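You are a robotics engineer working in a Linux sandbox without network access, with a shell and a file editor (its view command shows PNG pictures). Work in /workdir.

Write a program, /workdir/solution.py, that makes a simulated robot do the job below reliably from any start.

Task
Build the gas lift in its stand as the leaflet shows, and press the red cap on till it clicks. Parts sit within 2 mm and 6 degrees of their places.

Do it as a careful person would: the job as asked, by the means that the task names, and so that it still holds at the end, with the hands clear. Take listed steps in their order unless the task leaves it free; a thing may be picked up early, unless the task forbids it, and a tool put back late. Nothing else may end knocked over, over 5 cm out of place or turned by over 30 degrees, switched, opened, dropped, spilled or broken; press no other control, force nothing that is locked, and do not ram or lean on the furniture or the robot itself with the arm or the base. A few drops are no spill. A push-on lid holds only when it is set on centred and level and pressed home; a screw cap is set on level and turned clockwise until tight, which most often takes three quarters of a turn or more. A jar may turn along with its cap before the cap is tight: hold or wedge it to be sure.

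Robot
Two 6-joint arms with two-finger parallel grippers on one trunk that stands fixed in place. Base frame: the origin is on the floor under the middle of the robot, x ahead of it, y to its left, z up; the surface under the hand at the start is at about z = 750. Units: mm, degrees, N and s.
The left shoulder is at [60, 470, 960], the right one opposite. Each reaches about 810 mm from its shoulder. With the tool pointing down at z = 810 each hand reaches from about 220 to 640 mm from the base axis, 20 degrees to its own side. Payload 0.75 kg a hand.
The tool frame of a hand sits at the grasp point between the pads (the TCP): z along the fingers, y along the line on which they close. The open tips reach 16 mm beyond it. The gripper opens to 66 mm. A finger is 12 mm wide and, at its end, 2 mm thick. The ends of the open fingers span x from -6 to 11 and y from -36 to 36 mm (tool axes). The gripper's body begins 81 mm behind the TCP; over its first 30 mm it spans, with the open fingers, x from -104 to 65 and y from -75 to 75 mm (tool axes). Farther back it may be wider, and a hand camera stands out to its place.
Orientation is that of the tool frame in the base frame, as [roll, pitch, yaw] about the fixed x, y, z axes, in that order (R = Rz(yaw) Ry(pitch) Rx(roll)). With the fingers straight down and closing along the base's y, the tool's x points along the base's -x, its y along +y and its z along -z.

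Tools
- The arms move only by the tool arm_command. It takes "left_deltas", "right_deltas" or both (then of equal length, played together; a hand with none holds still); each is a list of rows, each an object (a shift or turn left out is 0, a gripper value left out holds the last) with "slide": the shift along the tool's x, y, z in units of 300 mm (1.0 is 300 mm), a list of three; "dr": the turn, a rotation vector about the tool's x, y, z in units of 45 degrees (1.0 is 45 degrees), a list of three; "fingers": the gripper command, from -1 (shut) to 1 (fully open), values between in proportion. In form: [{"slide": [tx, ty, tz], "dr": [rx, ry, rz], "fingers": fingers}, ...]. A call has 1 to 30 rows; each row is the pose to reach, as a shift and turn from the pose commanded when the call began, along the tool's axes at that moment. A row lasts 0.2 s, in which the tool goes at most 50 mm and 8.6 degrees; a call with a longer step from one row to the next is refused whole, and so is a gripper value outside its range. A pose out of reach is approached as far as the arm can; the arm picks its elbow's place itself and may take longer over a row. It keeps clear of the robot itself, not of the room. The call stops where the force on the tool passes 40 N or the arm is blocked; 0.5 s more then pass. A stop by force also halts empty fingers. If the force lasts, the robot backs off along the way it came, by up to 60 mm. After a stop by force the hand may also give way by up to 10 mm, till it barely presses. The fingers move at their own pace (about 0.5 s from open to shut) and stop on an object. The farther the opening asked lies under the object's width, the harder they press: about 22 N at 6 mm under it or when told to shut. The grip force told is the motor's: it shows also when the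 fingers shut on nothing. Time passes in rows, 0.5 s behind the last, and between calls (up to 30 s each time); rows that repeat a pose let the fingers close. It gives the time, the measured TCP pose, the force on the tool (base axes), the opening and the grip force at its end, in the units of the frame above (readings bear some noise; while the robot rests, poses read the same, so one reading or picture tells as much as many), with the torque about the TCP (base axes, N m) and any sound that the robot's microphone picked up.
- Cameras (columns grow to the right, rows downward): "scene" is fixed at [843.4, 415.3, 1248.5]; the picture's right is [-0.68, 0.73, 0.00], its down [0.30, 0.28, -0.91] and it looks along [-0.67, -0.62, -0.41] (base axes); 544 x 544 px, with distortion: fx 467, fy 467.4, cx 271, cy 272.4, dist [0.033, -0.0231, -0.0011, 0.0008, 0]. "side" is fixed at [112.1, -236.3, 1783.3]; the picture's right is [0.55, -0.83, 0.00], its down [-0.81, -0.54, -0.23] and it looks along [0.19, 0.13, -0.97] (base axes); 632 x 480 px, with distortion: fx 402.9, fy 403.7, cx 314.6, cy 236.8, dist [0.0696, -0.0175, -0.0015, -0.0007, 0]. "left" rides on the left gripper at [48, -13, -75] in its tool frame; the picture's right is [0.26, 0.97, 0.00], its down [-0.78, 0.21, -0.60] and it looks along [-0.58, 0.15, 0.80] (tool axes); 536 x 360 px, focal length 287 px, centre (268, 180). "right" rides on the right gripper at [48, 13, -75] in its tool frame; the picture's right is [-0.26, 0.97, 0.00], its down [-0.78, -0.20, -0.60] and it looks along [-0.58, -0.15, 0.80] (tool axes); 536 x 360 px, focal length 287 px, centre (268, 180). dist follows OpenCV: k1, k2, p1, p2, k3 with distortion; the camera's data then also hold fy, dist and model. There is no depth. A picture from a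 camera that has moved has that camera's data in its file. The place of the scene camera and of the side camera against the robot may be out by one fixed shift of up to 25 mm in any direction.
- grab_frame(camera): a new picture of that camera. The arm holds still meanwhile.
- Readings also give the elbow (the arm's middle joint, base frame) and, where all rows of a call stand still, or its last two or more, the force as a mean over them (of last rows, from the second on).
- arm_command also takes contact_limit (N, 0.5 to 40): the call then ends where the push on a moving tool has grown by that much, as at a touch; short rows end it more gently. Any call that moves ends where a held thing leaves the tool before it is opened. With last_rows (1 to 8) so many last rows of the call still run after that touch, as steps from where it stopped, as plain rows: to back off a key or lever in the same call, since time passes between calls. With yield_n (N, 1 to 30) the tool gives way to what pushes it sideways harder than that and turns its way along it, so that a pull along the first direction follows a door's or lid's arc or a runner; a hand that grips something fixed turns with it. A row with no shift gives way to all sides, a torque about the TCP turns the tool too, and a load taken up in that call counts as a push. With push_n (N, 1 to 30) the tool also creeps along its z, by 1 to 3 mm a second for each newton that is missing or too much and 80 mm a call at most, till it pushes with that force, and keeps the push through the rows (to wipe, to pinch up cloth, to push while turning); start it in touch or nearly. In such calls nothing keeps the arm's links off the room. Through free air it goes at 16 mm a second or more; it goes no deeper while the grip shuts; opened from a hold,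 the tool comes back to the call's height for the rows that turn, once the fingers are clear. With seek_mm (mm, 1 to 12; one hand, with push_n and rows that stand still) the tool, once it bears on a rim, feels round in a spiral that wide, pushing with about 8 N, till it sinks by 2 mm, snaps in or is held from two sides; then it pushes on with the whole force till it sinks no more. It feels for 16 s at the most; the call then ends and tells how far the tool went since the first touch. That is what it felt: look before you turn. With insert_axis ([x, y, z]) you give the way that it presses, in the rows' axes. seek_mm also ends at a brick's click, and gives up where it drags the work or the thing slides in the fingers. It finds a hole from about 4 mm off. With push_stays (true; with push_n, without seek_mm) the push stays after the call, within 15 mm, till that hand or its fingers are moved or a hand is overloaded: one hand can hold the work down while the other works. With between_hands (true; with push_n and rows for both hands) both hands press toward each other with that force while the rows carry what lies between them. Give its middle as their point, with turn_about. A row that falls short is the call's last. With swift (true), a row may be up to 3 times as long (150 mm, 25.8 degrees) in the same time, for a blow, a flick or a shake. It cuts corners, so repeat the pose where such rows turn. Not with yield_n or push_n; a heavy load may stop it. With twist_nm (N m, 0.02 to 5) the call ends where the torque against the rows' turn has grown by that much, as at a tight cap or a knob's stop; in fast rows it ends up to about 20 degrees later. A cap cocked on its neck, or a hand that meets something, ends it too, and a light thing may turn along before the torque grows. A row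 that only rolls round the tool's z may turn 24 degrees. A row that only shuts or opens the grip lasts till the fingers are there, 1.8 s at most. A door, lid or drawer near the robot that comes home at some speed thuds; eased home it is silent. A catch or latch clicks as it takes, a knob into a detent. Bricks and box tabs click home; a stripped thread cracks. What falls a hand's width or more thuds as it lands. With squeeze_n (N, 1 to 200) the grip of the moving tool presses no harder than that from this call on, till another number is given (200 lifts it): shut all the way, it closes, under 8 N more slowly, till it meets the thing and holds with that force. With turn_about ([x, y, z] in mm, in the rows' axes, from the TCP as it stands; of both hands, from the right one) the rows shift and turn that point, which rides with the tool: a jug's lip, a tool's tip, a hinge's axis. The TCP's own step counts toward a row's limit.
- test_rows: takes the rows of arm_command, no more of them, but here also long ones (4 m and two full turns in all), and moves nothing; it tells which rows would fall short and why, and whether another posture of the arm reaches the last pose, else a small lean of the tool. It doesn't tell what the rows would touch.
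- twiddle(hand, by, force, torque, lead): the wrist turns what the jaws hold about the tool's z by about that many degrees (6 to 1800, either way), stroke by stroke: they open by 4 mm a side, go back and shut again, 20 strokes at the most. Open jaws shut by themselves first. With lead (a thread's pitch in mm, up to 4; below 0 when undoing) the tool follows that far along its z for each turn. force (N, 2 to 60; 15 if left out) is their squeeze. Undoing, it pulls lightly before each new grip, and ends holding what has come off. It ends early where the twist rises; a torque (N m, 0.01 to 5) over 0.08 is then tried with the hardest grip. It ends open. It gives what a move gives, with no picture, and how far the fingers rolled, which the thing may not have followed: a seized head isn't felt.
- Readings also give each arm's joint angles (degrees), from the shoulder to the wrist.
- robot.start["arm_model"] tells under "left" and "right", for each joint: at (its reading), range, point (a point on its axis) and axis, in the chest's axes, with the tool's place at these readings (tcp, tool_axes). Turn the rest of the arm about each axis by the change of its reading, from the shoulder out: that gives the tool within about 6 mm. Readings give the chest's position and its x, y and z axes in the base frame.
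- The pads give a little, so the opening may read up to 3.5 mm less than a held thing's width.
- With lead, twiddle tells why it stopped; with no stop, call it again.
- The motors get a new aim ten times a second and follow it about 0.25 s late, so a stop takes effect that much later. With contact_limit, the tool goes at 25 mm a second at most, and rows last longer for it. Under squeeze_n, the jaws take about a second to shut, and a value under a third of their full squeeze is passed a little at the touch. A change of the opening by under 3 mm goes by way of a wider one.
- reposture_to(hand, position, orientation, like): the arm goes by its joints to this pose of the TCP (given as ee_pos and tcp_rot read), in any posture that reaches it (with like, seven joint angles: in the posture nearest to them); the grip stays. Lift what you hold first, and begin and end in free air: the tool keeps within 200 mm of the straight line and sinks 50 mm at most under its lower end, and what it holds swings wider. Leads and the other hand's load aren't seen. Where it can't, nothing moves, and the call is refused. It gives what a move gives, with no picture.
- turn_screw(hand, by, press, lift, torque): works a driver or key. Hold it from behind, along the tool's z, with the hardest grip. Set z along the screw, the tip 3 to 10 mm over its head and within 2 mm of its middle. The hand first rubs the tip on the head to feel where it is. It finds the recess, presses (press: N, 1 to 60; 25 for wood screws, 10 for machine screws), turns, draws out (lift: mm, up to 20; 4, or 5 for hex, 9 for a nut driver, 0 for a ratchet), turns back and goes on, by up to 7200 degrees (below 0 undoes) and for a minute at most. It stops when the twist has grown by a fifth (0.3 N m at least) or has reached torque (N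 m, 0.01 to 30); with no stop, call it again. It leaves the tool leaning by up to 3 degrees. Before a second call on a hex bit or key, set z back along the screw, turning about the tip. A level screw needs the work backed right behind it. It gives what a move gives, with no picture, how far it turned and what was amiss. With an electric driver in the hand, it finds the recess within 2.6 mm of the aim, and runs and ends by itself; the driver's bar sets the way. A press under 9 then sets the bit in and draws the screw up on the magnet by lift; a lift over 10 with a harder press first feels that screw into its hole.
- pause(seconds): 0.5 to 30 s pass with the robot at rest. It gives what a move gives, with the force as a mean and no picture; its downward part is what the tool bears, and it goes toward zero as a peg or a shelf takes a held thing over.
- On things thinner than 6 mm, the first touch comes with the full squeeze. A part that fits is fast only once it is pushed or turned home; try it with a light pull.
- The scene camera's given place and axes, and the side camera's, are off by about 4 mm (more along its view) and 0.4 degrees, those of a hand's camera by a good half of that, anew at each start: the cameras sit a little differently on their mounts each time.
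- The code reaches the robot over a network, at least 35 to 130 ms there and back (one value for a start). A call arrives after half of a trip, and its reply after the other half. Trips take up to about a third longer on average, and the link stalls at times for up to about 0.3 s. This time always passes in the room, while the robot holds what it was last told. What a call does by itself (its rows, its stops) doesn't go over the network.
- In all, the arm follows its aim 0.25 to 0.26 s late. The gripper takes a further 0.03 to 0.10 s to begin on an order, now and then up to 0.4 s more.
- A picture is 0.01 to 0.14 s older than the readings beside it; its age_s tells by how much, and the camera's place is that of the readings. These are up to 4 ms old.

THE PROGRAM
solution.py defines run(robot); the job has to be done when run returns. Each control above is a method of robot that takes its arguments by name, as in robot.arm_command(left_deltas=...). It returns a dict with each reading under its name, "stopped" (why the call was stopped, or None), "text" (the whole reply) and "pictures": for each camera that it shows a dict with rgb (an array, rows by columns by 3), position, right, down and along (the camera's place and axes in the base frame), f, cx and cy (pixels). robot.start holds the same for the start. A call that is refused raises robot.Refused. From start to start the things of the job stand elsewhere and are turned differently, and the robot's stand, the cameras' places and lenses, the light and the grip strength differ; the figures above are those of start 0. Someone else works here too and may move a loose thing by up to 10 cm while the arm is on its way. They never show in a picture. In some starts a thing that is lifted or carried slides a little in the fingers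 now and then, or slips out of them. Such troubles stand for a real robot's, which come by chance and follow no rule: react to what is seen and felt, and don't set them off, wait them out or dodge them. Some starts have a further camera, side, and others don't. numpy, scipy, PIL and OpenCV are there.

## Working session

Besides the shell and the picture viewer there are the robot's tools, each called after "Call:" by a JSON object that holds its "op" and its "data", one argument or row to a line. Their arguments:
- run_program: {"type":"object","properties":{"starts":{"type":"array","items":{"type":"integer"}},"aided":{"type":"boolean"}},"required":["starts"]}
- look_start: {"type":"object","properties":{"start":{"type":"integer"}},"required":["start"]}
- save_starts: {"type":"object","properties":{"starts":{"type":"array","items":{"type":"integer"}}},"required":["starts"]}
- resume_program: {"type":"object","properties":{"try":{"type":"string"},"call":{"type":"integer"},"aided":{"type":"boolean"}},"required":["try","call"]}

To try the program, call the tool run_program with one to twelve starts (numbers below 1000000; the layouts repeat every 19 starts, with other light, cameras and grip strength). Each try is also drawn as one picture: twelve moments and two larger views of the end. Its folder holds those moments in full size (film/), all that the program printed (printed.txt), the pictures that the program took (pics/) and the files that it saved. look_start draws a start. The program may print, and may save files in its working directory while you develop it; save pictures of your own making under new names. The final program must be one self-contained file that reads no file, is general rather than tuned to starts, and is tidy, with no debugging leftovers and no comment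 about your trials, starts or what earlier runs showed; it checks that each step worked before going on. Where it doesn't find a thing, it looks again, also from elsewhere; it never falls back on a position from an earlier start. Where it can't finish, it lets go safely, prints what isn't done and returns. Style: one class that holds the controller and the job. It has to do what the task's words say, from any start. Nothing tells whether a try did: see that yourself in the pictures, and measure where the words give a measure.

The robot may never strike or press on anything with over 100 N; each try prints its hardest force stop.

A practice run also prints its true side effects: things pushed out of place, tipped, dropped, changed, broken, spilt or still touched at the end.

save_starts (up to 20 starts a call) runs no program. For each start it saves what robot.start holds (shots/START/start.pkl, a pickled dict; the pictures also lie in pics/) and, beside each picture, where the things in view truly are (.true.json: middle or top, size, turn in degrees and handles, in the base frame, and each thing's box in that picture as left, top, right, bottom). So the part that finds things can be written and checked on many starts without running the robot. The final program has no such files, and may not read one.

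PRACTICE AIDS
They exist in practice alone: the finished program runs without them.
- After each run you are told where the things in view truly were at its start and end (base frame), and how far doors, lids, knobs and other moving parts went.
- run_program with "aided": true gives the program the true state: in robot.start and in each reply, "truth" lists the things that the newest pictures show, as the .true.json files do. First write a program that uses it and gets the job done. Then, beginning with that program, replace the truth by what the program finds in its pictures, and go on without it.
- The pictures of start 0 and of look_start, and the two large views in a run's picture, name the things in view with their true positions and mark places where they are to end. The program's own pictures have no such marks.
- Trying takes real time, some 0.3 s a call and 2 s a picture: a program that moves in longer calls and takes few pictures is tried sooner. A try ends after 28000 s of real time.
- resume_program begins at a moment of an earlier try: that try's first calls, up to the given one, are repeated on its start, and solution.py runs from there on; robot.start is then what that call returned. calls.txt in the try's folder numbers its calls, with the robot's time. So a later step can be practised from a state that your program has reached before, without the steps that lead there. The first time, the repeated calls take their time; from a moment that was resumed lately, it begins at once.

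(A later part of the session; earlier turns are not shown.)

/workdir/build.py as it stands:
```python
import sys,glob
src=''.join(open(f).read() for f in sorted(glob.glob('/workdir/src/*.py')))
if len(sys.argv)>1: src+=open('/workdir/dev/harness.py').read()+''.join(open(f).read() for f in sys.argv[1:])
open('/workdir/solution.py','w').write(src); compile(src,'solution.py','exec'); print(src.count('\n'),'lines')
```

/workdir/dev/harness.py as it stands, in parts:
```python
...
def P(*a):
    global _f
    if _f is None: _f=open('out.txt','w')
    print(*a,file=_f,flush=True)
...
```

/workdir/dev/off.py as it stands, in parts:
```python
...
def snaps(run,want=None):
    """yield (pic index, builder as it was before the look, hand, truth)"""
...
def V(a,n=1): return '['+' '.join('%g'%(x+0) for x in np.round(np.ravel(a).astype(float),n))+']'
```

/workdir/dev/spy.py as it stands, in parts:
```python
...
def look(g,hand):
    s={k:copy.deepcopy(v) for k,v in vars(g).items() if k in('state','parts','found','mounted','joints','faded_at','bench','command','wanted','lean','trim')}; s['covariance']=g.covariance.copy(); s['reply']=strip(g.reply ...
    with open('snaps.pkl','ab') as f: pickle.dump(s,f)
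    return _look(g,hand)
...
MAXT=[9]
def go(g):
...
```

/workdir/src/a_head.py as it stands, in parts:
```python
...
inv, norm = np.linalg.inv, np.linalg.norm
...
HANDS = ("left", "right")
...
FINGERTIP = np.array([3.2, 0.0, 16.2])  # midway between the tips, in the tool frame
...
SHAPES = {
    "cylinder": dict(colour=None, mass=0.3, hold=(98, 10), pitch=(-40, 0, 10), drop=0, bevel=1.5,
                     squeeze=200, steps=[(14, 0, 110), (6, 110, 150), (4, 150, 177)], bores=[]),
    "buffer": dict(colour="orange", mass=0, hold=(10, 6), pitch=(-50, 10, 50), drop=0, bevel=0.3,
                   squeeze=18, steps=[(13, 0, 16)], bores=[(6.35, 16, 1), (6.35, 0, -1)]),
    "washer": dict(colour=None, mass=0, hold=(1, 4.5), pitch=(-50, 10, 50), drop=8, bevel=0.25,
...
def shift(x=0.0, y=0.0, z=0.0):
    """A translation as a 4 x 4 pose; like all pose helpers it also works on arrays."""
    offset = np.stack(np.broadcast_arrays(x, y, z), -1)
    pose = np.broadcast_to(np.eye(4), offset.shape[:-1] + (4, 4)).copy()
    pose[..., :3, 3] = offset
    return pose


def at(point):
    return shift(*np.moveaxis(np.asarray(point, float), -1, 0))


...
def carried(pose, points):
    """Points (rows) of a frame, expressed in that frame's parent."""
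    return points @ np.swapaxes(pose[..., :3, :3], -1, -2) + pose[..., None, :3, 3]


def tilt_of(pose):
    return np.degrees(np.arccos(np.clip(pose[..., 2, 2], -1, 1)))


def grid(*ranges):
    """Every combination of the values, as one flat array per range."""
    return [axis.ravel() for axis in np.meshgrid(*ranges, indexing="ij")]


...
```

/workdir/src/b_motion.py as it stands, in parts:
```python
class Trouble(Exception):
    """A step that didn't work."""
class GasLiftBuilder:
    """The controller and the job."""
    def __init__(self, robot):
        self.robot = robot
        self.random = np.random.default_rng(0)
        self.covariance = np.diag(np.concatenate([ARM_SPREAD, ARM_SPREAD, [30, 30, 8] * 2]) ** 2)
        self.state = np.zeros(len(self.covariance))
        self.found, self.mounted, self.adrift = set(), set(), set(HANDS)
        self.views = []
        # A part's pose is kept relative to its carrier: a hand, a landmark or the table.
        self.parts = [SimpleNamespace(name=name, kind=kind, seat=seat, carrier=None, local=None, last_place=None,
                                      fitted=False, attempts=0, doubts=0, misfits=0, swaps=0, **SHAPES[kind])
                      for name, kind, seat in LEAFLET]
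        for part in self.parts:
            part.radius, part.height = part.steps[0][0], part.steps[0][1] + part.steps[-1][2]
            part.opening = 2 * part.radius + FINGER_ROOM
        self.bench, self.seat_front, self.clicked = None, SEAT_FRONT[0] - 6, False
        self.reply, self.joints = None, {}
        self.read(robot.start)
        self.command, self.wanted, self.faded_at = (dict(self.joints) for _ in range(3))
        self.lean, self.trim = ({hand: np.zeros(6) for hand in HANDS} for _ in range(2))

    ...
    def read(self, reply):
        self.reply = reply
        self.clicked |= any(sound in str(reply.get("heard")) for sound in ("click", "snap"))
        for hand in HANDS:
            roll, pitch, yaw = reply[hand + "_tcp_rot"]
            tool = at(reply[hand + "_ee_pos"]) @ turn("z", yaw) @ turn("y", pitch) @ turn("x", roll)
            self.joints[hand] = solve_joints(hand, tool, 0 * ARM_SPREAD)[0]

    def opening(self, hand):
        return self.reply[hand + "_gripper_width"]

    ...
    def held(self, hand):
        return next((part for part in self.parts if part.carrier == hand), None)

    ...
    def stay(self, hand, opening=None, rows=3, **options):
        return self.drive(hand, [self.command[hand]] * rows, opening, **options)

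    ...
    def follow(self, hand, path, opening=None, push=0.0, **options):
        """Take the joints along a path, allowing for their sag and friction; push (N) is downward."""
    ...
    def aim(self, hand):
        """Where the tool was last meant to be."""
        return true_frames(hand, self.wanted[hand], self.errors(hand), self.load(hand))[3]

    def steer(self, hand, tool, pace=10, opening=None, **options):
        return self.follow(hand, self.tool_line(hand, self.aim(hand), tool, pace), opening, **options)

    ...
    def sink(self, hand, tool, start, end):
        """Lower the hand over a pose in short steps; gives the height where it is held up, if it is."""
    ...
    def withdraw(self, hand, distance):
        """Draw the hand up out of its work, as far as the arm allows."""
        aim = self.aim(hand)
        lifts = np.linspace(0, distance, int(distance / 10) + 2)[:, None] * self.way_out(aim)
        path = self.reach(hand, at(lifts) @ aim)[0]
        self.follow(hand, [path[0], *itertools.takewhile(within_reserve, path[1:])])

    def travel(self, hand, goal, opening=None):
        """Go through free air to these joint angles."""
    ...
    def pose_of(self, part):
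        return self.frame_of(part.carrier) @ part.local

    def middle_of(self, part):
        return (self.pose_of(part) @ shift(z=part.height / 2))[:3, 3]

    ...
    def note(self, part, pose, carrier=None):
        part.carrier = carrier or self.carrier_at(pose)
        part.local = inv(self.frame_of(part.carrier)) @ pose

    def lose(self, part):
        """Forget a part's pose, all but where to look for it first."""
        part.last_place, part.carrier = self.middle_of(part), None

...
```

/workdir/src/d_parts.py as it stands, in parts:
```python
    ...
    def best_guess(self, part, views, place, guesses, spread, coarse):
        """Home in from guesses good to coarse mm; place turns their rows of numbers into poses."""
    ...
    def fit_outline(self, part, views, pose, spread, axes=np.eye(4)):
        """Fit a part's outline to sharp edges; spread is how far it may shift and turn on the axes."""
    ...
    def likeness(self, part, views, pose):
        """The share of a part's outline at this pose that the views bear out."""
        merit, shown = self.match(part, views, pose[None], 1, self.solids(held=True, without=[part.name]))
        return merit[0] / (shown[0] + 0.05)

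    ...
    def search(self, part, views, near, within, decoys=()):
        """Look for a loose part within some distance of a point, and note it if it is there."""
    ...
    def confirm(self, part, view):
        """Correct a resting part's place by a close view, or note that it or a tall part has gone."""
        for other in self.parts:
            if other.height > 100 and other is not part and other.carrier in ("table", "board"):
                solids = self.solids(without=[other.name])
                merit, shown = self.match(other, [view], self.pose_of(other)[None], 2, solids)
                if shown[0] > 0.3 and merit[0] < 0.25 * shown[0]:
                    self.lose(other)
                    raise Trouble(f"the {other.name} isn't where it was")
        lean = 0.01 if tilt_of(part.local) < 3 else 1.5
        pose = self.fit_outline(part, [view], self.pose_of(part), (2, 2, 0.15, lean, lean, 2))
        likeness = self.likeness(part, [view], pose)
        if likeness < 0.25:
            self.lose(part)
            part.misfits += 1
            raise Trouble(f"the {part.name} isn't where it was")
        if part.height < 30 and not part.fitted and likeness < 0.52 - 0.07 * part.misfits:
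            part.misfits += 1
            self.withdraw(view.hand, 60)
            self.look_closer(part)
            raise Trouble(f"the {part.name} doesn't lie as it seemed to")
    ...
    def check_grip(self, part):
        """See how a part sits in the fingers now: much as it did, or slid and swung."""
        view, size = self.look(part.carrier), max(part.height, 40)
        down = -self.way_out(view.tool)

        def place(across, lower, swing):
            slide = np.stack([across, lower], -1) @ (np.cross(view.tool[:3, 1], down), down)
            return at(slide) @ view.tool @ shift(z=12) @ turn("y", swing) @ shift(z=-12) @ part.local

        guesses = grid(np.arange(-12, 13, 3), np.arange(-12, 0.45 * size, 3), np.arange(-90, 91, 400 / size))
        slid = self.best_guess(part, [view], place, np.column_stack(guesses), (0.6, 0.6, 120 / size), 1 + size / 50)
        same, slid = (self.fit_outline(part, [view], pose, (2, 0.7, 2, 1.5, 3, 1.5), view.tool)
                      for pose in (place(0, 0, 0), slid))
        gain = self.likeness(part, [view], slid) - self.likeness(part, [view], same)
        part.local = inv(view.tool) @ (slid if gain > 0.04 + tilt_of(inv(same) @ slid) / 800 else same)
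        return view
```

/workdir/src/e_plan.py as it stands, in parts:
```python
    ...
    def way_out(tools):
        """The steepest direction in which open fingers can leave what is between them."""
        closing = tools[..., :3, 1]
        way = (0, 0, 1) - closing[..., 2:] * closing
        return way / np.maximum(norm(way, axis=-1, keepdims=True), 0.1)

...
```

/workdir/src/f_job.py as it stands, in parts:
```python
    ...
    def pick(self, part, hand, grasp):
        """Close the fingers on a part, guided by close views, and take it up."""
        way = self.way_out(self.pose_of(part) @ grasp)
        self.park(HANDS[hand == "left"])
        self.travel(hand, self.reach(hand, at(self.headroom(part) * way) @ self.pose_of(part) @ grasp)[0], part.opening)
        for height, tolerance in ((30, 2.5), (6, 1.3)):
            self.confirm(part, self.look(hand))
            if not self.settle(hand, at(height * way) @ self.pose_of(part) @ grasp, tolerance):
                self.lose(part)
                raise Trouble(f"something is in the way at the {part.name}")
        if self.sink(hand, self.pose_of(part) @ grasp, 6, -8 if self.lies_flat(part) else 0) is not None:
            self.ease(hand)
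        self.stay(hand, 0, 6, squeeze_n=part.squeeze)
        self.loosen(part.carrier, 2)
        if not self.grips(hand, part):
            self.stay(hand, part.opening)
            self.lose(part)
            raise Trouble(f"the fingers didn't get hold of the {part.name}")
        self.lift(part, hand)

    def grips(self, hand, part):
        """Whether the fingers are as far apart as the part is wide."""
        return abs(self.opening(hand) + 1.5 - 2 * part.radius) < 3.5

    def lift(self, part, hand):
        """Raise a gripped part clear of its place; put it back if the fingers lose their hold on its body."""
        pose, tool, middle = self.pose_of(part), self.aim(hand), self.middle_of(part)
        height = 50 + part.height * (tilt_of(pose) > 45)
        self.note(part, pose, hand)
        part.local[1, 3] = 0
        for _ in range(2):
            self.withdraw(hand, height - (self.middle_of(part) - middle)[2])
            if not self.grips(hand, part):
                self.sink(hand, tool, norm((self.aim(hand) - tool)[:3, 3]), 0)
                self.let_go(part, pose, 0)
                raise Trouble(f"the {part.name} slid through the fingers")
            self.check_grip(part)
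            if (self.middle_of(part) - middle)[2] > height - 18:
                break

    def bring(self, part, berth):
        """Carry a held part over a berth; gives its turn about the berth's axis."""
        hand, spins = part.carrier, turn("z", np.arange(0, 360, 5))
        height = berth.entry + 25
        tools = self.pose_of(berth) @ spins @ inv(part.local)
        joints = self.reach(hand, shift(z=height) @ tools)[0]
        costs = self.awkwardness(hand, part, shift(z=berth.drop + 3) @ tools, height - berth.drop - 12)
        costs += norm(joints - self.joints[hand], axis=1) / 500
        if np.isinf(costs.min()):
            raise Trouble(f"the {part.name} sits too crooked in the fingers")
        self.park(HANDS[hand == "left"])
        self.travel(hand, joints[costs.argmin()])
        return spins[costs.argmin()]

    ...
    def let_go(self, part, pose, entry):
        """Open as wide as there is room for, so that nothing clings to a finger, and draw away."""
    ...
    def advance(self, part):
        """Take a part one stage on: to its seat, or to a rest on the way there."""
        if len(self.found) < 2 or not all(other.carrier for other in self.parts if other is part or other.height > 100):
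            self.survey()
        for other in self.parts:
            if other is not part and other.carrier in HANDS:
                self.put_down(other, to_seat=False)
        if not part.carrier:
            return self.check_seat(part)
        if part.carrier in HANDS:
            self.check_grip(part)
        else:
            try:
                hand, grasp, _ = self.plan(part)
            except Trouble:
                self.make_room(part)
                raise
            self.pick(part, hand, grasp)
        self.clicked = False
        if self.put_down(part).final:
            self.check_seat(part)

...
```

```bash
cd /workdir && grep -B12 "red cap isn't where" runs/028_start171/out.txt | cut -c1-140 | head -13; cat > /tmp/ed.py <<'EOF'
exec(open('dev/ed.py').read())
sub(D,("""        gain = self.likeness(part, [view], slid) - self.likeness(part, [view], same)
        part.local = inv(view.tool) @ (slid if gain > 0.04 + tilt_of(inv(same) @ slid) / 800 else same)
""","""        gain = self.likeness(part, [view], slid) - self.likeness(part, [view], same)
        needed = (0.14 if part.height < 10 else 0.06) + tilt_of(inv(same) @ slid) / 800
        ends = carried(inv(view.tool) @ slid, np.array([[0, 0, 0], [0, 0, part.height]]))
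        part.local = inv(view.tool) @ (slid if gain > needed and ends[:, 2].min() < FINGERTIP[2] + 1 else same)
"""))
sub(B,("""local=None, last_place=None,
                                      fitted=False, attempts=0, doubts=0, misfits=0, swaps=0, **SHAPES[kind])""","""local=None, last_place=None,
                                      origin=None, fitted=False, attempts=0, doubts=0, misfits=0, swaps=0,
                                      **SHAPES[kind])"""))
sub(F,("""        for height, tolerance in ((30, 2.5), (6, 1.3)):
""","""        hover = 15 if 10 < part.height < 30 else 6  # no fingertip may brush a part that is easily tipped
        for height, tolerance in ((30, 2.5), (hover, 1.3)):
"""),("@ grasp, 6, -8 if","@ grasp, hover, -8 if"),
("""            self.stay(hand, part.opening)
            self.lose(part)
""","""            self.stay(hand, part.opening)
            self.lose(part)
            part.misfits += 1
"""),("abs(self.opening(hand) + 1.5 - 2 * part.radius) < 3.5","abs(self.opening(hand) + 1.3 - 2 * part.radius) < min(1.7 + 0.5 * part.misfits, 3.5)"))
between(F,"    def lift(","    def bring(",'''    def lift(self, part, hand):
        """Raise a gripped part clear of its place; put it back if the fingers lose their hold on its body."""
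        middle, height = self.middle_of(part), 50 + part.height * (tilt_of(part.local) > 45)
        part.origin = SimpleNamespace(pose=self.pose_of(part), tool=self.aim(hand), above=self.wanted[hand], setbacks=0)
        self.note(part, part.origin.pose, hand)
        part.local[1, 3] = 0
        for _ in range(2):
            self.withdraw(hand, height - (self.middle_of(part) - middle)[2])
            part.origin.above = self.wanted[hand]
            if not self.grips(hand, part):
                self.put_back(part)
                raise Trouble(f"the {part.name} slid through the fingers")
            self.check_grip(part)
            if (self.middle_of(part) - middle)[2] > height - 18:
                break

    def put_back(self, part):
        """Return a part that sits badly in the fingers to where it was taken up."""
        hand, origin = part.carrier, part.origin
        if np.any(self.wanted[hand] != origin.above):
            self.travel(hand, origin.above)
        self.sink(hand, origin.tool, norm((self.aim(hand) - origin.tool)[:3, 3]), 0)
        self.let_go(part, origin.pose, 0)

''')
sub(F,("""        if part.carrier in HANDS:
            self.check_grip(part)
        else:""","""        if part.carrier in HANDS:
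            self.check_grip(part)
            part.origin.setbacks += 1
            if part.origin.setbacks > 1:
                return self.put_back(part)
        else:"""))
EOF
python /tmp/ed.py; grep -B6 -A12 "slid through" runs/028_start175/out.txt | cut -c1-140
```

```text
#463 p109 cg [0.61 0.61] w20.7 [13.9 -0.1 13.2][-77.2 0.2] m[-46.6 -200.1 20.6]/90 t[-45 -201 20]/91 b
#468 p109 sink 8..-12 -> -0.2 F[2.5 2.5 2.3 2.4 5.1 9.5] lag[0.8 1.6 5.2]
#472 p109 === red cap right pitch 40 relay q[48 60 60 41 90 -131]
#475 p110 confirm 0.66 m[-44.7 -198.7 11]/89 t[-43 -200 11]/90 b 
#478 p111 confirm 0.66 m[-44.7 -198.6 10.9]/90 t[-43 -200 11]/90 b 
#482 p111 sink 6..0 -> None F[1.3 3.5 3.6 3.6 3 4.1] lag[0.6 0.3 0.4]
#485 p112 cg [0.65 0.64] w20.7 [-5.8 -0.2 20.1][41.2 -0.2] m[-48.6 -199.7 74.7]/92 t[-46 -202 74]/91 b
#485 p112 rest [258 43 750]/0
#488 p113 cg [0.61 0.59] w20.7 [-4.9 -0.7 23.6][32.4 1.1] m[-67.1 -121.9 19.9]/9 t[-65 -123 25]/1 bs
#491 p114 cg [0.64 0.61] w20.7 [-4.7 -0.8 24.3][30.4 1.5] m[-68 -124.3 6]/2 t[-66 -125 10]/8 
#496 p114 sink 8..-12 -> -3.3 F[3.6 3.6 3.4 3 4.2 7.2] lag[2.4 -0.9 2.1]
#500 p114 === red cap left pitch -0  q[-65 39 89 2 53 -2]
#504 p115 confirm TROUBLE the red cap isn't where it was [0.61 0.24]
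#76 p27 sink 8..-12 -> -1.2 F[-0.1 -0.1 0.2 0.6 0.8 3.8] lag[0 0 4.2]
#80 p27 === gas cylinder left pitch -10  q[-54 30 87 -1 52 0]
#83 p28 confirm 0.57 m[-94.3 -33 77.5]/0 t[-95 -33 77]/0 bs 
#85 p29 confirm 0.55 m[-93.9 -32.8 77.5]/0 t[-95 -33 77]/0 bs 
#89 p29 sink 6..0 -> 0.9 F[3.3 3.4 3.7 3.7 1.8 6] lag[0.2 -1.6 0.9]
#93 p29 sink 50..0 -> 45.0 F[3.7 1.8 6 6 -7.3 -0.5] lag[-1.9 -0.4 -1]
#97 p29 pick TROUBLE the gas cylinder slid through the fingers [0.57 0.55]
#99 p29 === gas cylinder left pitch -0  q[-54 37 75 0 68 -1]
#101 p30 confirm 0.30 m[-95.9 -32.1 77.5]/0 t[-100 -29 77]/0 bs 
#103 p31 confirm 0.30 m[-97.5 -31 77.5]/0 t[-100 -29 77]/0 bs 
#108 p31 sink 6..0 -> None F[2.6 1.2 2.3 2.3 3.3 4.9] lag[0.9 -0.5 1.5]
#111 p32 cg [0.55 0.22] w27.1 [7.9 0.3 108.8][-0.2 -0.2] m[-101.8 -26.3 119.8]/1 t[-101 -26 119]/1 bs
#113 p33 cg [0.62 0.62] w27.1 [7.9 0.5 108.9][-0.2 -0.3] m[1 -2.3 145]/0 t[0 -3 145]/0 bs
#115 p34 cg [0.6 0.6] w27.1 [7.9 0.5 109][-0.2 -0.3] m[1.3 -0.3 125.8]/0 t[0 -1 126]/0 bs
#127 p34 sink 34..-12 -> -0.6 F[0.7 0.1 0.1 1.4 -0.1 4.5] lag[0.1 -0.6 3.7]
#135 p36 seated True 0.59 d[-0.3 0.5 -0.5] rip m[0 0 93.5]/0 t[0 0 93]/0
#135 p36 === rubber buffer right pitch -0 relay q[23 21 124 -2 37 3]
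#138 p37 confirm 0.72 m[-90.1 -439.3 -3.9]/0 t[-93 -441 -4]/0 b 
#140 p38 confirm 0.72 m[-90.4 -439.2 -3.9]/0 t[-93 -441 -4]/0 b 
```

```bash
cd /workdir && cat > /tmp/ed.py <<'EOF'
exec(open('dev/ed.py').read())
sub(F,("""        self.sink(hand, origin.tool, norm(""","""        self.steer(hand, at(-6 * self.way_out(origin.tool)) @ self.aim(hand), 3)
        self.sink(hand, origin.tool, norm("""))
sub(D,("""        pose = self.fit_outline(part, [view], self.pose_of(part), (2, 2, 0.15, lean, lean, 2))
        likeness = self.likeness(part, [view], pose)
""","""        shifted = self.best_guess(part, [view], lambda x, y: shift(x, y) @ self.pose_of(part),
                                  np.column_stack(grid(range(-6, 7, 2), range(-6, 7, 2))), (0.6, 0.6), 2)
        pose, shifted = (self.fit_outline(part, [view], guess, (2, 2, 0.15, lean, lean, 2))
                         for guess in (self.pose_of(part), shifted))
        if self.likeness(part, [view], shifted) > max(self.likeness(part, [view], pose) + 0.12, 0.45):
            pose = shifted
        likeness = self.likeness(part, [view], pose)
"""))
EOF
python /tmp/ed.py; cat > dev/t12.py <<'EOF'
exec(open('/workdir/dev/off.py').read())
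# replay the confirms of runs
N={'cylinder':0,'buffer':1,'lower washer':2,'cage':3,'upper washer':4,'tube':5,'cap':6}
TN={'tube':'outer tube','cap':'retaining cap','buffer':'rubber buffer','cylinder':'gas cylinder','washer':'bearing washer','cage':'ball cage'}
for run in sys.argv[1:]:
  want={}; i=None
  for l in open(run+'/out.txt'):
    m=re.search(r'=== (.*?) (left|right)',l)
    if m: i=[v for k,v in N.items() if k in m[1]][0]
    m=re.search(r'p(\d+) confirm (\d\S+|TROUBLE)',l)
    if m and (m[2]=='TROUBLE' or float(m[2])<0.56): want[int(m[1])]=(i,m[2])
  if not want: continue
  for k,g,h,T in snaps(run,want):
    p=g.parts[want[k][0]]; v=g.look(h); m0=g.middle_of(p); g.withdraw=g.look_closer=lambda *a:None; t=time.time()
    try: g.confirm(p,v); r='%.2f d%s'%(g.likeness(p,[v],g.pose_of(p)),V(g.middle_of(p)-m0))
    except Trouble as e: r='TROUBLE'
    if r[:4]!=want[k][1][:4]: print(run,k,p.kind,want[k][1],'->',r,'%.1fs'%(time.time()-t))
EOF
python dev/t12.py runs/028_* runs/026_* 2>&1 | head -40
```

```text
runs/028_start171 79 washer 0.53 -> TROUBLE 0.4s
runs/028_start171 115 cap TROUBLE -> 0.72 d[5.2 -3.4 0] 0.5s
runs/028_start175 31 cylinder 0.30 -> 0.55 d[-3.9 2.5 0] 0.8s
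runs/028_start176 38 buffer TROUBLE -> 0.70 d[2.1 -4.7 0] 0.6s
runs/026_start133 68 washer 0.48 -> TROUBLE 0.5s
runs/026_start133 69 washer 0.47 -> TROUBLE 0.5s
runs/026_start133 96 washer 0.25 -> TROUBLE 0.5s
runs/026_start133 121 washer 0.25 -> TROUBLE 0.5s
runs/026_start133 122 washer 0.29 -> TROUBLE 0.5s
runs/026_start137 80 cap 0.46 -> TROUBLE 0.5s
runs/026_start137 81 cap 0.44 -> TROUBLE 0.5s
```

```bash
cd /workdir && cat > dev/e19.py <<'EOF'
# practice of recovery: drop parts part-way along their carry
DROPS={'outer tube':3}
def main(rec):
    g=GasLiftBuilder(rec); MAXT[0]=12
    r=np.random.default_rng(int(abs(rec.start['left_ee_pos'][0])*10+abs(rec.start['right_force'][0])*1000+rec.start['pictures']['left']['rgb'].sum()))
    todo=dict(DROPS); todo[g.parts[r.choice([0,0,1,6,6])].name]=1; P('TODO',todo); follow=g.follow
    def fo(h,path,*a,**k):
        p=g.held(h)
        if p and todo.get(p.name) and len(path)>8 and r.random()<{'travel':0.65,'withdraw':0.25}.get(sys._getframe(1).f_code.co_name,0):
            todo[p.name]-=1; n=r.integers(1,len(path)-2); follow(h,path[:n]); P('DROPPING',p.name,V(g.middle_of(p),0)); follow(h,path[n:n+4],66); g.stay(h,0,6)
        return follow(h,path,*a,**k)
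    g.follow=fo
    go(g)
EOF
python build.py dev/spy.py dev/e19.py
```

```text
1738 lines
```

Call:
{"op": "run_program", "data": {
  "starts": [179,180,181,182,183,184,185,186],
  "aided": true
}}

```text
start 179: the program ran to its end; ended at 619 s after 303 calls; force stops 0; side effects: gl tube is still touched; picture: runs/029_start179/film.png
truly, at the start (base frame, mm): gas lift stand middle [418.0, 70.0, 771.0], turned 89.0 degrees; gas cylinder middle [508.0, -82.0, 851.0], turned -89.0 degrees; rubber buffer middle [523.0, -2.0, 758.0], turned -101.0 degrees; bearing washer middle [424.0, -139.0, 771.0], turned -89.0 degrees; ball cage middle [425.0, -204.0, 772.0], turned -89.0 degrees; bearing washer middle [426.0, -269.0, 771.0], turned -89.0 degrees; outer tube middle [489.0, -211.0, 825.0], turned -159.0 degrees; retaining cap middle [420.0, -361.0, 759.0], turned -123.0 degrees; gas lift parts board middle [469.0, -173.0, 766.0], turned -89.0 degrees; screw middle [636.0, 224.0, 821.0], turned -90.0 degrees; gas lift leaflet middle [770.0, -10.0, 963.0], turned -90.0 degrees
truly, at the end (base frame, mm): gas lift stand middle [418.0, 70.0, 771.0], turned 89.0 degrees; gas cylinder middle [418.0, 70.0, 855.0], turned -82.0 degrees; rubber buffer middle [418.0, 70.0, 884.0], turned -162.0 degrees; bearing washer middle [418.0, 70.0, 917.0], turned 10.0 degrees; ball cage middle [418.0, 70.0, 921.0], turned -20.0 degrees; bearing washer middle [419.0, 70.0, 925.0], turned -112.0 degrees; outer tube middle [489.0, -213.0, 870.0], turned -159.0 degrees; retaining cap middle [452.0, -443.0, 759.0], turned -122.0 degrees; gas lift parts board middle [470.0, -173.0, 766.0], turned -89.0 degrees; flat screwdriver middle [818.0,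 -242.0, 764.0], turned 6.0 degrees; gas lift leaflet middle [770.0, -10.0, 963.0], turned -90.0 degrees; tension knob middle [764.0, -439.0, 846.0], turned to 720.0 degrees (shut 0.0, open 2160.0); rocking housing middle [819.0, -435.0, 809.0], turned to -0.0 degrees (shut 0.0, open 12.0); chair seat middle [828.0, 32.0, 790.0], turned -90.0 degrees; tilt mechanism middle [830.0, -435.0, 773.0], turned -86.0 degrees
truly, parts that move: tension knob turns from 0 (shut) to 2160 (open) degrees: 720 at the start, 720 to 720 on the way, 720 at the end; rocking housing turns from 0 (shut) to 12 (open) degrees: -0 at the start, -0 to -0 on the way, -0 at the end
  ~~~~~~~~~~~^^^^^^^^^^^^^^^^^^^^^^^^^^^^^^
  File "solution.py", line 1685, in new
    try: r=old(g,*a,**k)
           ~~~^^^^^^^^^^
  File "solution.py", line 548, in travel
    if self.follow(hand, path, opening):
       ~~~~~~~~~~~^^^^^^^^^^^^^^^^^^^^^
  File "solution.py", line 1734, in fo
    if p and todo.get(p.name) and len(path)>8 and r.random()<{'travel':0.65,'withdraw':0.25}.get(sys._getframe(1).f_code.co_name,0):
                                                                                                 ^^^
NameError: name 'sys' is not defined. Did you forget to import 'sys'?

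start 180: the program ran to its end; ended at 587 s after 281 calls; force stops 0; side effects: gl tube is still touched; picture: runs/029_start180/film.png
truly, at the start (base frame, mm): gas lift stand middle [425.0, 71.0, 771.0], turned -137.0 degrees; gas cylinder middle [502.0, -143.0, 851.0], turned -89.0 degrees; rubber buffer middle [463.0, -87.0, 764.0], turned -83.0 degrees; bearing washer middle [418.0, -199.0, 771.0], turned -89.0 degrees; ball cage middle [419.0, -264.0, 772.0], turned -89.0 degrees; bearing washer middle [420.0, -329.0, 771.0], turned -89.0 degrees; outer tube middle [465.0, -410.0, 813.0], turned -96.0 degrees; retaining cap middle [340.0, -142.0, 759.0], turned 17.0 degrees; gas lift parts board middle [464.0, -234.0, 766.0], turned -89.0 degrees; screw middle [636.0, 174.0, 821.0], turned -90.0 degrees; gas lift leaflet middle [770.0, -60.0, 963.0], turned -90.0 degrees
truly, at the end (base frame, mm): gas lift stand middle [425.0, 71.0, 771.0], turned -137.0 degrees; gas cylinder middle [425.0, 70.0, 855.0], turned -49.0 degrees; rubber buffer middle [425.0, 70.0, 884.0], turned -82.0 degrees; bearing washer middle [425.0, 70.0, 917.0], turned 101.0 degrees; ball cage middle [426.0, 71.0, 921.0], turned 124.0 degrees; bearing washer middle [426.0, 71.0, 925.0], turned 124.0 degrees; outer tube middle [462.0, -412.0, 860.0], turned -97.0 degrees; retaining cap middle [340.0, -142.0, 759.0], turned 17.0 degrees; gas lift parts board middle [463.0, -236.0, 766.0], turned -89.0 degrees; tension knob middle [764.0, -489.0, 846.0], turned to 720.0 degrees (shut 0.0, open 2160.0); flat screwdriver middle [818.0, -292.0, 764.0], turned 6.0 degrees; rocking housing middle [819.0, -485.0, 809.0], turned to -0.0 degrees (shut 0.0, open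 12.0); tilt mechanism middle [830.0, -485.0, 773.0], turned -87.0 degrees; gas lift column middle [846.0, -484.0, 1078.0], slid to 100.0 (shut 0.0, open 100.0)
truly, parts that move: tension knob turns from 0 (shut) to 2160 (open) degrees: 720 at the start, 720 to 720 on the way, 720 at the end; gas lift column slides from 0 (shut) to 100 (open) mm: 100 at the start, 100 to 100 on the way, 100 at the end; rocking housing turns from 0 (shut) to 12 (open) degrees: -0 at the start, -0 to -0 on the way, -0 at the end
  ~~~~~~~~~~~^^^^^^^^^^^^^^^^^^^^^^^^^^^^^^
  File "solution.py", line 1685, in new
    try: r=old(g,*a,**k)
           ~~~^^^^^^^^^^
  File "solution.py", line 548, in travel
    if self.follow(hand, path, opening):
       ~~~~~~~~~~~^^^^^^^^^^^^^^^^^^^^^
  File "solution.py", line 1734, in fo
    if p and todo.get(p.name) and len(path)>8 and r.random()<{'travel':0.65,'withdraw':0.25}.get(sys._getframe(1).f_code.co_name,0):
                                                                                                 ^^^
NameError: name 'sys' is not defined. Did you forget to import 'sys'?

start 181: the program ran to its end; ended at 632 s after 318 calls; force stops 0; side effects: gl tube is still touched; picture: runs/029_start181/film.png
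truly, at the start (base frame, mm): gas lift stand middle [289.0, 82.0, 771.0], turned 9.0 degrees; gas cylinder middle [340.0, -150.0, 851.0], turned -90.0 degrees; rubber buffer middle [245.0, -399.0, 758.0], turned -20.0 degrees; bearing washer middle [255.0, -205.0, 771.0], turned -90.0 degrees; ball cage middle [255.0, -270.0, 772.0], turned -90.0 degrees; bearing washer middle [255.0, -335.0, 771.0], turned -90.0 degrees; outer tube middle [291.0, -55.0, 813.0], turned 72.0 degrees; retaining cap middle [207.0, -240.0, 759.0], turned -140.0 degrees; gas lift parts board middle [300.0, -240.0, 766.0], turned -90.0 degrees; screw middle [486.0, 174.0, 821.0], turned -90.0 degrees; gas lift leaflet middle [620.0, -60.0, 963.0], turned -90.0 degrees; screw middle [613.0, 167.0, 821.0], turned -90.0 degrees; tension knob middle [614.0, -489.0, 846.0], turned to 720.0 degrees (shut 0.0, open 2160.0); flat screwdriver middle [668.0, -292.0, 764.0], turned 6.0 degrees; chair seat middle [678.0, -18.0, 790.0], turned -90.0 degrees; gas lift column middle [696.0, -484.0, 1078.0], slid to 100.0 (shut 0.0, open 100.0)
truly, at the end (base frame, mm): gas lift stand middle [289.0, 82.0, 771.0], turned 9.0 degrees; gas cylinder middle [289.0, 82.0, 855.0], turned -71.0 degrees; rubber buffer middle [288.0, 82.0, 884.0], turned 128.0 degrees; bearing washer middle [288.0, 82.0, 917.0], turned 139.0 degrees; ball cage middle [288.0, 82.0, 921.0], turned 161.0 degrees; bearing washer middle [288.0, 82.0, 925.0], turned 161.0 degrees; outer tube middle [286.0, -49.0, 853.0], turned 68.0 degrees; retaining cap middle [207.0, -240.0, 759.0], turned -140.0 degrees; gas lift parts board middle [298.0, -243.0, 766.0], turned -90.0 degrees; screw middle [486.0, 174.0, 821.0], turned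 -90.0 degrees; gas lift leaflet middle [620.0, -60.0, 963.0], turned -90.0 degrees; gas lift column middle [696.0, -484.0, 1078.0], slid to 100.0 (shut 0.0, open 100.0); tension knob middle [614.0, -489.0, 846.0], turned to 720.0 degrees (shut 0.0, open 2160.0); screw middle [613.0, 167.0, 821.0], turned -90.0 degrees; chair seat middle [678.0, -18.0, 790.0], turned -90.0 degrees; flat screwdriver middle [668.0, -292.0, 764.0], turned 6.0 degrees
truly, parts that move: tension knob turns from 0 (shut) to 2160 (open) degrees: 720 at the start, 720 to 720 on the way, 720 at the end; gas lift column slides from 0 (shut) to 100 (open) mm: 100 at the start, 100 to 100 on the way, 100 at the end; rocking housing turns from 0 (shut) to 12 (open) degrees: -0 at the start, -0 to -0 on the way, -0 at the end
Trouble: the gas cylinder slid through the fingers.
Trouble: the outer tube slipped out of the fingers.
  ~~~~~~~~~~~^^^^^^^^^^^^^^^^^^^^^^^^^^^^^^
  File "solution.py", line 1685, in new
    try: r=old(g,*a,**k)
           ~~~^^^^^^^^^^
  File "solution.py", line 548, in travel
    if self.follow(hand, path, opening):
       ~~~~~~~~~~~^^^^^^^^^^^^^^^^^^^^^
  File "solution.py", line 1734, in fo
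    if p and todo.get(p.name) and len(path)>8 and r.random()<{'travel':0.65,'withdraw':0.25}.get(sys._getframe(1).f_code.co_name,0):
                                                                                                 ^^^
NameError: name 'sys' is not defined. Did you forget to import 'sys'?

start 182: the program ran to its end; ended at 195 s after 76 calls; force stops 0; side effects: gl cylinder is still touched; picture: runs/029_start182/film.png
truly, at the start (base frame, mm): gas lift stand middle [425.0, 225.0, 771.0], turned -82.0 degrees; gas cylinder middle [425.0, -13.0, 851.0], turned -90.0 degrees; rubber buffer middle [373.0, -3.0, 770.0], turned 18.0 degrees; bearing washer middle [340.0, -68.0, 771.0], turned -90.0 degrees; ball cage middle [340.0, -133.0, 772.0], turned -90.0 degrees; bearing washer middle [340.0, -198.0, 771.0], turned -90.0 degrees; outer tube middle [514.0, -303.0, 775.0], turned 34.0 degrees; retaining cap middle [336.0, 72.0, 759.0], turned 54.0 degrees; gas lift parts board middle [385.0, -103.0, 766.0], turned -90.0 degrees; screw middle [586.0, 324.0, 821.0], turned -90.0 degrees; gas lift leaflet middle [720.0, 90.0, 963.0], turned -90.0 degrees
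truly, at the end (base frame, mm): gas lift stand middle [425.0, 225.0, 771.0], turned -82.0 degrees; gas cylinder middle [423.0, -11.0, 892.0], turned -89.0 degrees; rubber buffer middle [373.0, -3.0, 770.0], turned 18.0 degrees; bearing washer middle [340.0, -68.0, 771.0], turned -90.0 degrees; ball cage middle [340.0, -133.0, 772.0], turned -90.0 degrees; bearing washer middle [340.0, -198.0, 771.0], turned -90.0 degrees; outer tube middle [514.0, -303.0, 775.0], turned 34.0 degrees; retaining cap middle [336.0, 72.0, 759.0], turned 54.0 degrees; gas lift parts board middle [385.0, -103.0, 766.0], turned -90.0 degrees; gas lift leaflet middle [720.0, 90.0, 963.0], turned -90.0 degrees; flat screwdriver middle [768.0, -142.0, 764.0], turned 6.0 degrees; screw middle [586.0, 324.0, 821.0], turned -90.0 degrees; chair seat middle [778.0, 132.0, 790.0], turned -90.0 degrees; tension knob middle [714.0, -339.0, 846.0], turned to 720.0 degrees (shut 0.0, open 2160.0)
truly, parts that move: tension knob turns from 0 (shut) to 2160 (open) degrees: 720 at the start, 720 to 720 on the way, 720 at the end; gas lift column slides from 0 (shut) to 100 (open) mm: 100 at the start, 100 to 100 on the way, 100 at the end; rocking housing turns from 0 (shut) to 12 (open) degrees: -0 at the start, -0 to -0 on the way, -0 at the end; height lever turns from 0 (shut) to 10 (open) degrees: -0 at the start, -0 to -0 on the way, -0 at the end
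  ~~~~~~~~~~~^^^^^^^^^^^^^^^^^^^^^^^^^^^^^^
  File "solution.py", line 1685, in new
    try: r=old(g,*a,**k)
           ~~~^^^^^^^^^^
  File "solution.py", line 548, in travel
    if self.follow(hand, path, opening):
       ~~~~~~~~~~~^^^^^^^^^^^^^^^^^^^^^
  File "solution.py", line 1734, in fo
    if p and todo.get(p.name) and len(path)>8 and r.random()<{'travel':0.65,'withdraw':0.25}.get(sys._getframe(1).f_code.co_name,0):
                                                                                                 ^^^
NameError: name 'sys' is not defined. Did you forget to import 'sys'?

start 183: the program ran to its end; ended at 190 s after 70 calls; force stops 0; side effects: gl cylinder is still touched; picture: runs/029_start183/film.png
truly, at the start (base frame, mm): gas lift stand middle [441.0, 235.0, 771.0], turned -134.0 degrees; gas cylinder middle [490.0, 50.0, 851.0], turned -90.0 degrees; rubber buffer middle [344.0, -33.0, 758.0], turned -61.0 degrees; bearing washer middle [405.0, -5.0, 771.0], turned -90.0 degrees; ball cage middle [405.0, -70.0, 772.0], turned -90.0 degrees; bearing washer middle [405.0, -135.0, 771.0], turned -90.0 degrees; outer tube middle [484.0, -231.0, 813.0], turned -142.0 degrees; retaining cap middle [354.0, -131.0, 759.0], turned -42.0 degrees; gas lift parts board middle [450.0, -40.0, 766.0], turned -90.0 degrees
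truly, at the end (base frame, mm): gas lift stand middle [441.0, 235.0, 771.0], turned -134.0 degrees; gas cylinder middle [488.0, 50.0, 893.0], turned -90.0 degrees; rubber buffer middle [344.0, -33.0, 758.0], turned -61.0 degrees; bearing washer middle [405.0, -5.0, 771.0], turned -90.0 degrees; ball cage middle [405.0, -70.0, 772.0], turned -90.0 degrees; bearing washer middle [405.0, -135.0, 771.0], turned -90.0 degrees; outer tube middle [484.0, -231.0, 813.0], turned -142.0 degrees; retaining cap middle [354.0, -131.0, 759.0], turned -42.0 degrees; gas lift parts board middle [450.0, -40.0, 766.0], turned -90.0 degrees; gas lift leaflet middle [770.0, 140.0, 963.0], turned -90.0 degrees; flat screwdriver middle [818.0, -92.0, 764.0], turned 6.0 degrees; screw middle [636.0, 374.0, 821.0], turned -90.0 degrees; chair seat middle [828.0, 182.0, 790.0], turned -90.0 degrees; tension knob middle [764.0, -289.0, 846.0], turned to 720.0 degrees (shut 0.0, open 2160.0)
truly, parts that move: tension knob turns from 0 (shut) to 2160 (open) degrees: 720 at the start, 720 to 720 on the way, 720 at the end
  ~~~~~~~~~~~^^^^^^^^^^^^^^^^^^^^^^^^^^^^^^
  File "solution.py", line 1685, in new
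    try: r=old(g,*a,**k)
           ~~~^^^^^^^^^^
  File "solution.py", line 548, in travel
    if self.follow(hand, path, opening):
       ~~~~~~~~~~~^^^^^^^^^^^^^^^^^^^^^
  File "solution.py", line 1734, in fo
    if p and todo.get(p.name) and len(path)>8 and r.random()<{'travel':0.65,'withdraw':0.25}.get(sys._getframe(1).f_code.co_name,0):
                                                                                                 ^^^
NameError: name 'sys' is not defined. Did you forget to import 'sys'?

start 184: the program ran to its end; ended at 565 s after 295 calls; force stops 0; side effects: gl tube is still touched; picture: runs/029_start184/film.png
truly, at the start (base frame, mm): gas lift stand middle [363.0, -4.0, 771.0], turned 174.0 degrees; gas cylinder middle [376.0, -137.0, 851.0], turned -89.0 degrees; rubber buffer middle [251.0, -17.0, 758.0], turned 134.0 degrees; bearing washer middle [292.0, -193.0, 771.0], turned -89.0 degrees; ball cage middle [293.0, -258.0, 772.0], turned -89.0 degrees; bearing washer middle [294.0, -323.0, 771.0], turned -89.0 degrees; outer tube middle [393.0, -192.0, 825.0], turned 178.0 degrees; retaining cap middle [408.0, -259.0, 771.0], turned -7.0 degrees; screw middle [536.0, 174.0, 821.0], turned -90.0 degrees; gas lift parts board middle [337.0, -228.0, 766.0], turned -89.0 degrees; gas lift leaflet middle [670.0, -60.0, 963.0], turned -90.0 degrees; tension knob middle [664.0, -489.0, 846.0], turned to 720.0 degrees (shut 0.0, open 2160.0); flat screwdriver middle [718.0, -292.0, 764.0], turned 6.0 degrees; gas lift column middle [746.0, -484.0, 1078.0], slid to 100.0 (shut 0.0, open 100.0); screw middle [663.0, 167.0, 821.0], turned -90.0 degrees; rocking housing middle [719.0, -485.0, 809.0], turned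 to -0.0 degrees (shut 0.0, open 12.0)
truly, at the end (base frame, mm): gas lift stand middle [363.0, -4.0, 771.0], turned 174.0 degrees; gas cylinder middle [364.0, -4.0, 855.0], turned -100.0 degrees; rubber buffer middle [365.0, -4.0, 884.0], turned 110.0 degrees; bearing washer middle [364.0, -4.0, 917.0], turned -39.0 degrees; ball cage middle [364.0, -4.0, 921.0], turned -39.0 degrees; bearing washer middle [364.0, -4.0, 925.0], turned 174.0 degrees; outer tube middle [391.0, -193.0, 873.0], turned 179.0 degrees; retaining cap middle [408.0, -260.0, 771.0], turned -7.0 degrees; gas lift parts board middle [337.0, -229.0, 766.0], turned -89.0 degrees; gas lift leaflet middle [670.0, -60.0, 963.0], turned -90.0 degrees; flat screwdriver middle [718.0, -292.0, 764.0], turned 6.0 degrees; chair seat middle [728.0, -18.0, 790.0], turned -90.0 degrees; screw middle [536.0, 174.0, 821.0], turned -90.0 degrees; tension knob middle [664.0, -489.0, 846.0], turned to 720.0 degrees (shut 0.0, open 2160.0); cross-head screwdriver middle [566.0, 350.0, 764.0], turned -95.0 degrees
truly, parts that move: tension knob turns from 0 (shut) to 2160 (open) degrees: 720 at the start, 720 to 720 on the way, 720 at the end; gas lift column slides from 0 (shut) to 100 (open) mm: 100 at the start, 100 to 100 on the way, 100 at the end; rocking housing turns from 0 (shut) to 12 (open) degrees: -0 at the start, -0 to -0 on the way, -0 at the end
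Trouble: the rubber buffer isn't where it was.
  ~~~~~~~~~~~^^^^^^^^^^^^^^^^^^^^^^^^^^^^^^
  File "solution.py", line 1685, in new
    try: r=old(g,*a,**k)
           ~~~^^^^^^^^^^
  File "solution.py", line 548, in travel
    if self.follow(hand, path, opening):
       ~~~~~~~~~~~^^^^^^^^^^^^^^^^^^^^^
  File "solution.py", line 1734, in fo
    if p and todo.get(p.name) and len(path)>8 and r.random()<{'travel':0.65,'withdraw':0.25}.get(sys._getframe(1).f_code.co_name,0):
                                                                                                 ^^^
NameError: name 'sys' is not defined. Did you forget to import 'sys'?

start 185: the program ran to its end; ended at 535 s after 283 calls; force stops 0; side effects: gl tube is still touched; picture: runs/029_start185/film.png
truly, at the start (base frame, mm): gas lift stand middle [313.0, 231.0, 771.0], turned 92.0 degrees; gas cylinder middle [387.0, 3.0, 851.0], turned -89.0 degrees; rubber buffer middle [282.0, 36.0, 770.0], turned 128.0 degrees; bearing washer middle [303.0, -53.0, 771.0], turned -89.0 degrees; ball cage middle [303.0, -118.0, 772.0], turned -89.0 degrees; bearing washer middle [304.0, -183.0, 771.0], turned -89.0 degrees; outer tube middle [413.0, -263.0, 813.0], turned -23.0 degrees; retaining cap middle [391.0, -131.0, 771.0], turned 97.0 degrees; gas lift parts board middle [348.0, -88.0, 766.0], turned -89.0 degrees; screw middle [536.0, 324.0, 821.0], turned -90.0 degrees; gas lift leaflet middle [670.0, 90.0, 963.0], turned -90.0 degrees; flat screwdriver middle [718.0, -142.0, 764.0], turned 6.0 degrees; tension knob middle [664.0, -339.0, 846.0], turned to 720.0 degrees (shut 0.0, open 2160.0); screw middle [663.0, 317.0, 821.0], turned -90.0 degrees
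truly, at the end (base frame, mm): gas lift stand middle [313.0, 231.0, 771.0], turned 92.0 degrees; gas cylinder middle [313.0, 231.0, 855.0], turned -77.0 degrees; rubber buffer middle [312.0, 231.0, 884.0], turned 152.0 degrees; bearing washer middle [312.0, 232.0, 917.0], turned -135.0 degrees; ball cage middle [312.0, 232.0, 921.0], turned -165.0 degrees; bearing washer middle [313.0, 231.0, 925.0], turned 0.0 degrees; outer tube middle [412.0, -265.0, 861.0], turned -23.0 degrees; retaining cap middle [389.0, -132.0, 771.0], turned 97.0 degrees; gas lift parts board middle [345.0, -88.0, 766.0], turned -90.0 degrees; tension knob middle [664.0, -339.0, 846.0], turned to 720.0 degrees (shut 0.0, open 2160.0); flat screwdriver middle [718.0, -142.0, 764.0], turned 6.0 degrees; rocking housing middle [719.0, -335.0, 809.0], turned to -0.0 degrees (shut 0.0, open 12.0); tilt mechanism middle [730.0, -335.0, 773.0], turned -87.0 degrees; gas lift column middle [746.0, -334.0, 1078.0], slid to 100.0 (shut 0.0, open 100.0); screw middle [536.0, 324.0, 821.0], turned -90.0 degrees; gas lift leaflet middle [670.0, 90.0, 963.0], turned -90.0 degrees
truly, parts that move: tension knob turns from 0 (shut) to 2160 (open) degrees: 720 at the start, 720 to 720 on the way, 720 at the end; gas lift column slides from 0 (shut) to 100 (open) mm: 100 at the start, 100 to 100 on the way, 100 at the end; rocking housing turns from 0 (shut) to 12 (open) degrees: -0 at the start, -0 to -0 on the way, -0 at the end; height lever turns from 0 (shut) to 10 (open) degrees: -0 at the start, -0 to -0 on the way, -0 at the end
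  ~~~~~~~~~~~^^^^^^^^^^^^^^^^^^^^^^^^^^^^^^
  File "solution.py", line 1685, in new
    try: r=old(g,*a,**k)
           ~~~^^^^^^^^^^
  File "solution.py", line 548, in travel
    if self.follow(hand, path, opening):
       ~~~~~~~~~~~^^^^^^^^^^^^^^^^^^^^^
  File "solution.py", line 1734, in fo
    if p and todo.get(p.name) and len(path)>8 and r.random()<{'travel':0.65,'withdraw':0.25}.get(sys._getframe(1).f_code.co_name,0):
                                                                                                 ^^^
NameError: name 'sys' is not defined. Did you forget to import 'sys'?

start 186: the program ran to its end; ended at 598 s after 289 calls; force stops 0; side effects: gl tube is still touched; picture: runs/029_start186/film.png
truly, at the start (base frame, mm): gas lift stand middle [369.0, 228.0, 771.0], turned 3.0 degrees; gas cylinder middle [365.0, 12.0, 851.0], turned -85.0 degrees; rubber buffer middle [332.0, 112.0, 758.0], turned 141.0 degrees; bearing washer middle [286.0, -51.0, 771.0], turned -85.0 degrees; ball cage middle [292.0, -116.0, 772.0], turned -85.0 degrees; bearing washer middle [298.0, -180.0, 771.0], turned -85.0 degrees; outer tube middle [356.0, -112.0, 825.0], turned -107.0 degrees; retaining cap middle [365.0, -277.0, 759.0], turned -110.0 degrees; gas lift parts board middle [334.0, -82.0, 766.0], turned -85.0 degrees; screw middle [536.0, 324.0, 821.0], turned -90.0 degrees; gas lift leaflet middle [670.0, 90.0, 963.0], turned -90.0 degrees; screw middle [663.0, 317.0, 821.0], turned -90.0 degrees; flat screwdriver middle [718.0, -142.0, 764.0], turned 6.0 degrees; screw middle [640.0, 469.0, 769.0], turned -159.0 degrees; screw middle [642.0, 475.0, 766.0], turned -45.0 degrees; cross-head screwdriver middle [566.0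, 500.0, 764.0], turned -95.0 degrees
truly, at the end (base frame, mm): gas lift stand middle [369.0, 228.0, 771.0], turned 3.0 degrees; gas cylinder middle [368.0, 228.0, 855.0], turned -69.0 degrees; rubber buffer middle [368.0, 228.0, 884.0], turned 155.0 degrees; bearing washer middle [369.0, 228.0, 917.0], turned -9.0 degrees; ball cage middle [369.0, 228.0, 921.0], turned 20.0 degrees; bearing washer middle [369.0, 228.0, 925.0], turned -57.0 degrees; outer tube middle [354.0, -112.0, 864.0], turned -107.0 degrees; retaining cap middle [365.0, -277.0, 759.0], turned -110.0 degrees; gas lift parts board middle [333.0, -83.0, 766.0], turned -85.0 degrees; flat screwdriver middle [718.0, -142.0, 764.0], turned 6.0 degrees; gas lift leaflet middle [670.0, 90.0, 963.0], turned -90.0 degrees; tension knob middle [664.0, -339.0, 846.0], turned to 720.0 degrees (shut 0.0, open 2160.0); gas lift column middle [746.0, -334.0, 1078.0], slid to 100.0 (shut 0.0, open 100.0); rocking housing middle [719.0, -335.0, 809.0], turned to -0.0 degrees (shut 0.0, open 12.0)
truly, parts that move: tension knob turns from 0 (shut) to 2160 (open) degrees: 720 at the start, 720 to 720 on the way, 720 at the end; gas lift column slides from 0 (shut) to 100 (open) mm: 100 at the start, 100 to 100 on the way, 100 at the end; rocking housing turns from 0 (shut) to 12 (open) degrees: -0 at the start, -0 to -0 on the way, -0 at the end; height lever turns from 0 (shut) to 10 (open) degrees: -0 at the start, -0 to -0 on the way, -0 at the end
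  ~~~~~~~~~~~^^^^^^^^^^^^^^^^^^^^^^^^^^^^^^
  File "solution.py", line 1685, in new
    try: r=old(g,*a,**k)
           ~~~^^^^^^^^^^
  File "solution.py", line 548, in travel
    if self.follow(hand, path, opening):
       ~~~~~~~~~~~^^^^^^^^^^^^^^^^^^^^^
  File "solution.py", line 1734, in fo
    if p and todo.get(p.name) and len(path)>8 and r.random()<{'travel':0.65,'withdraw':0.25}.get(sys._getframe(1).f_code.co_name,0):
                                                                                                 ^^^
NameError: name 'sys' is not defined. Did you forget to import 'sys'?
```

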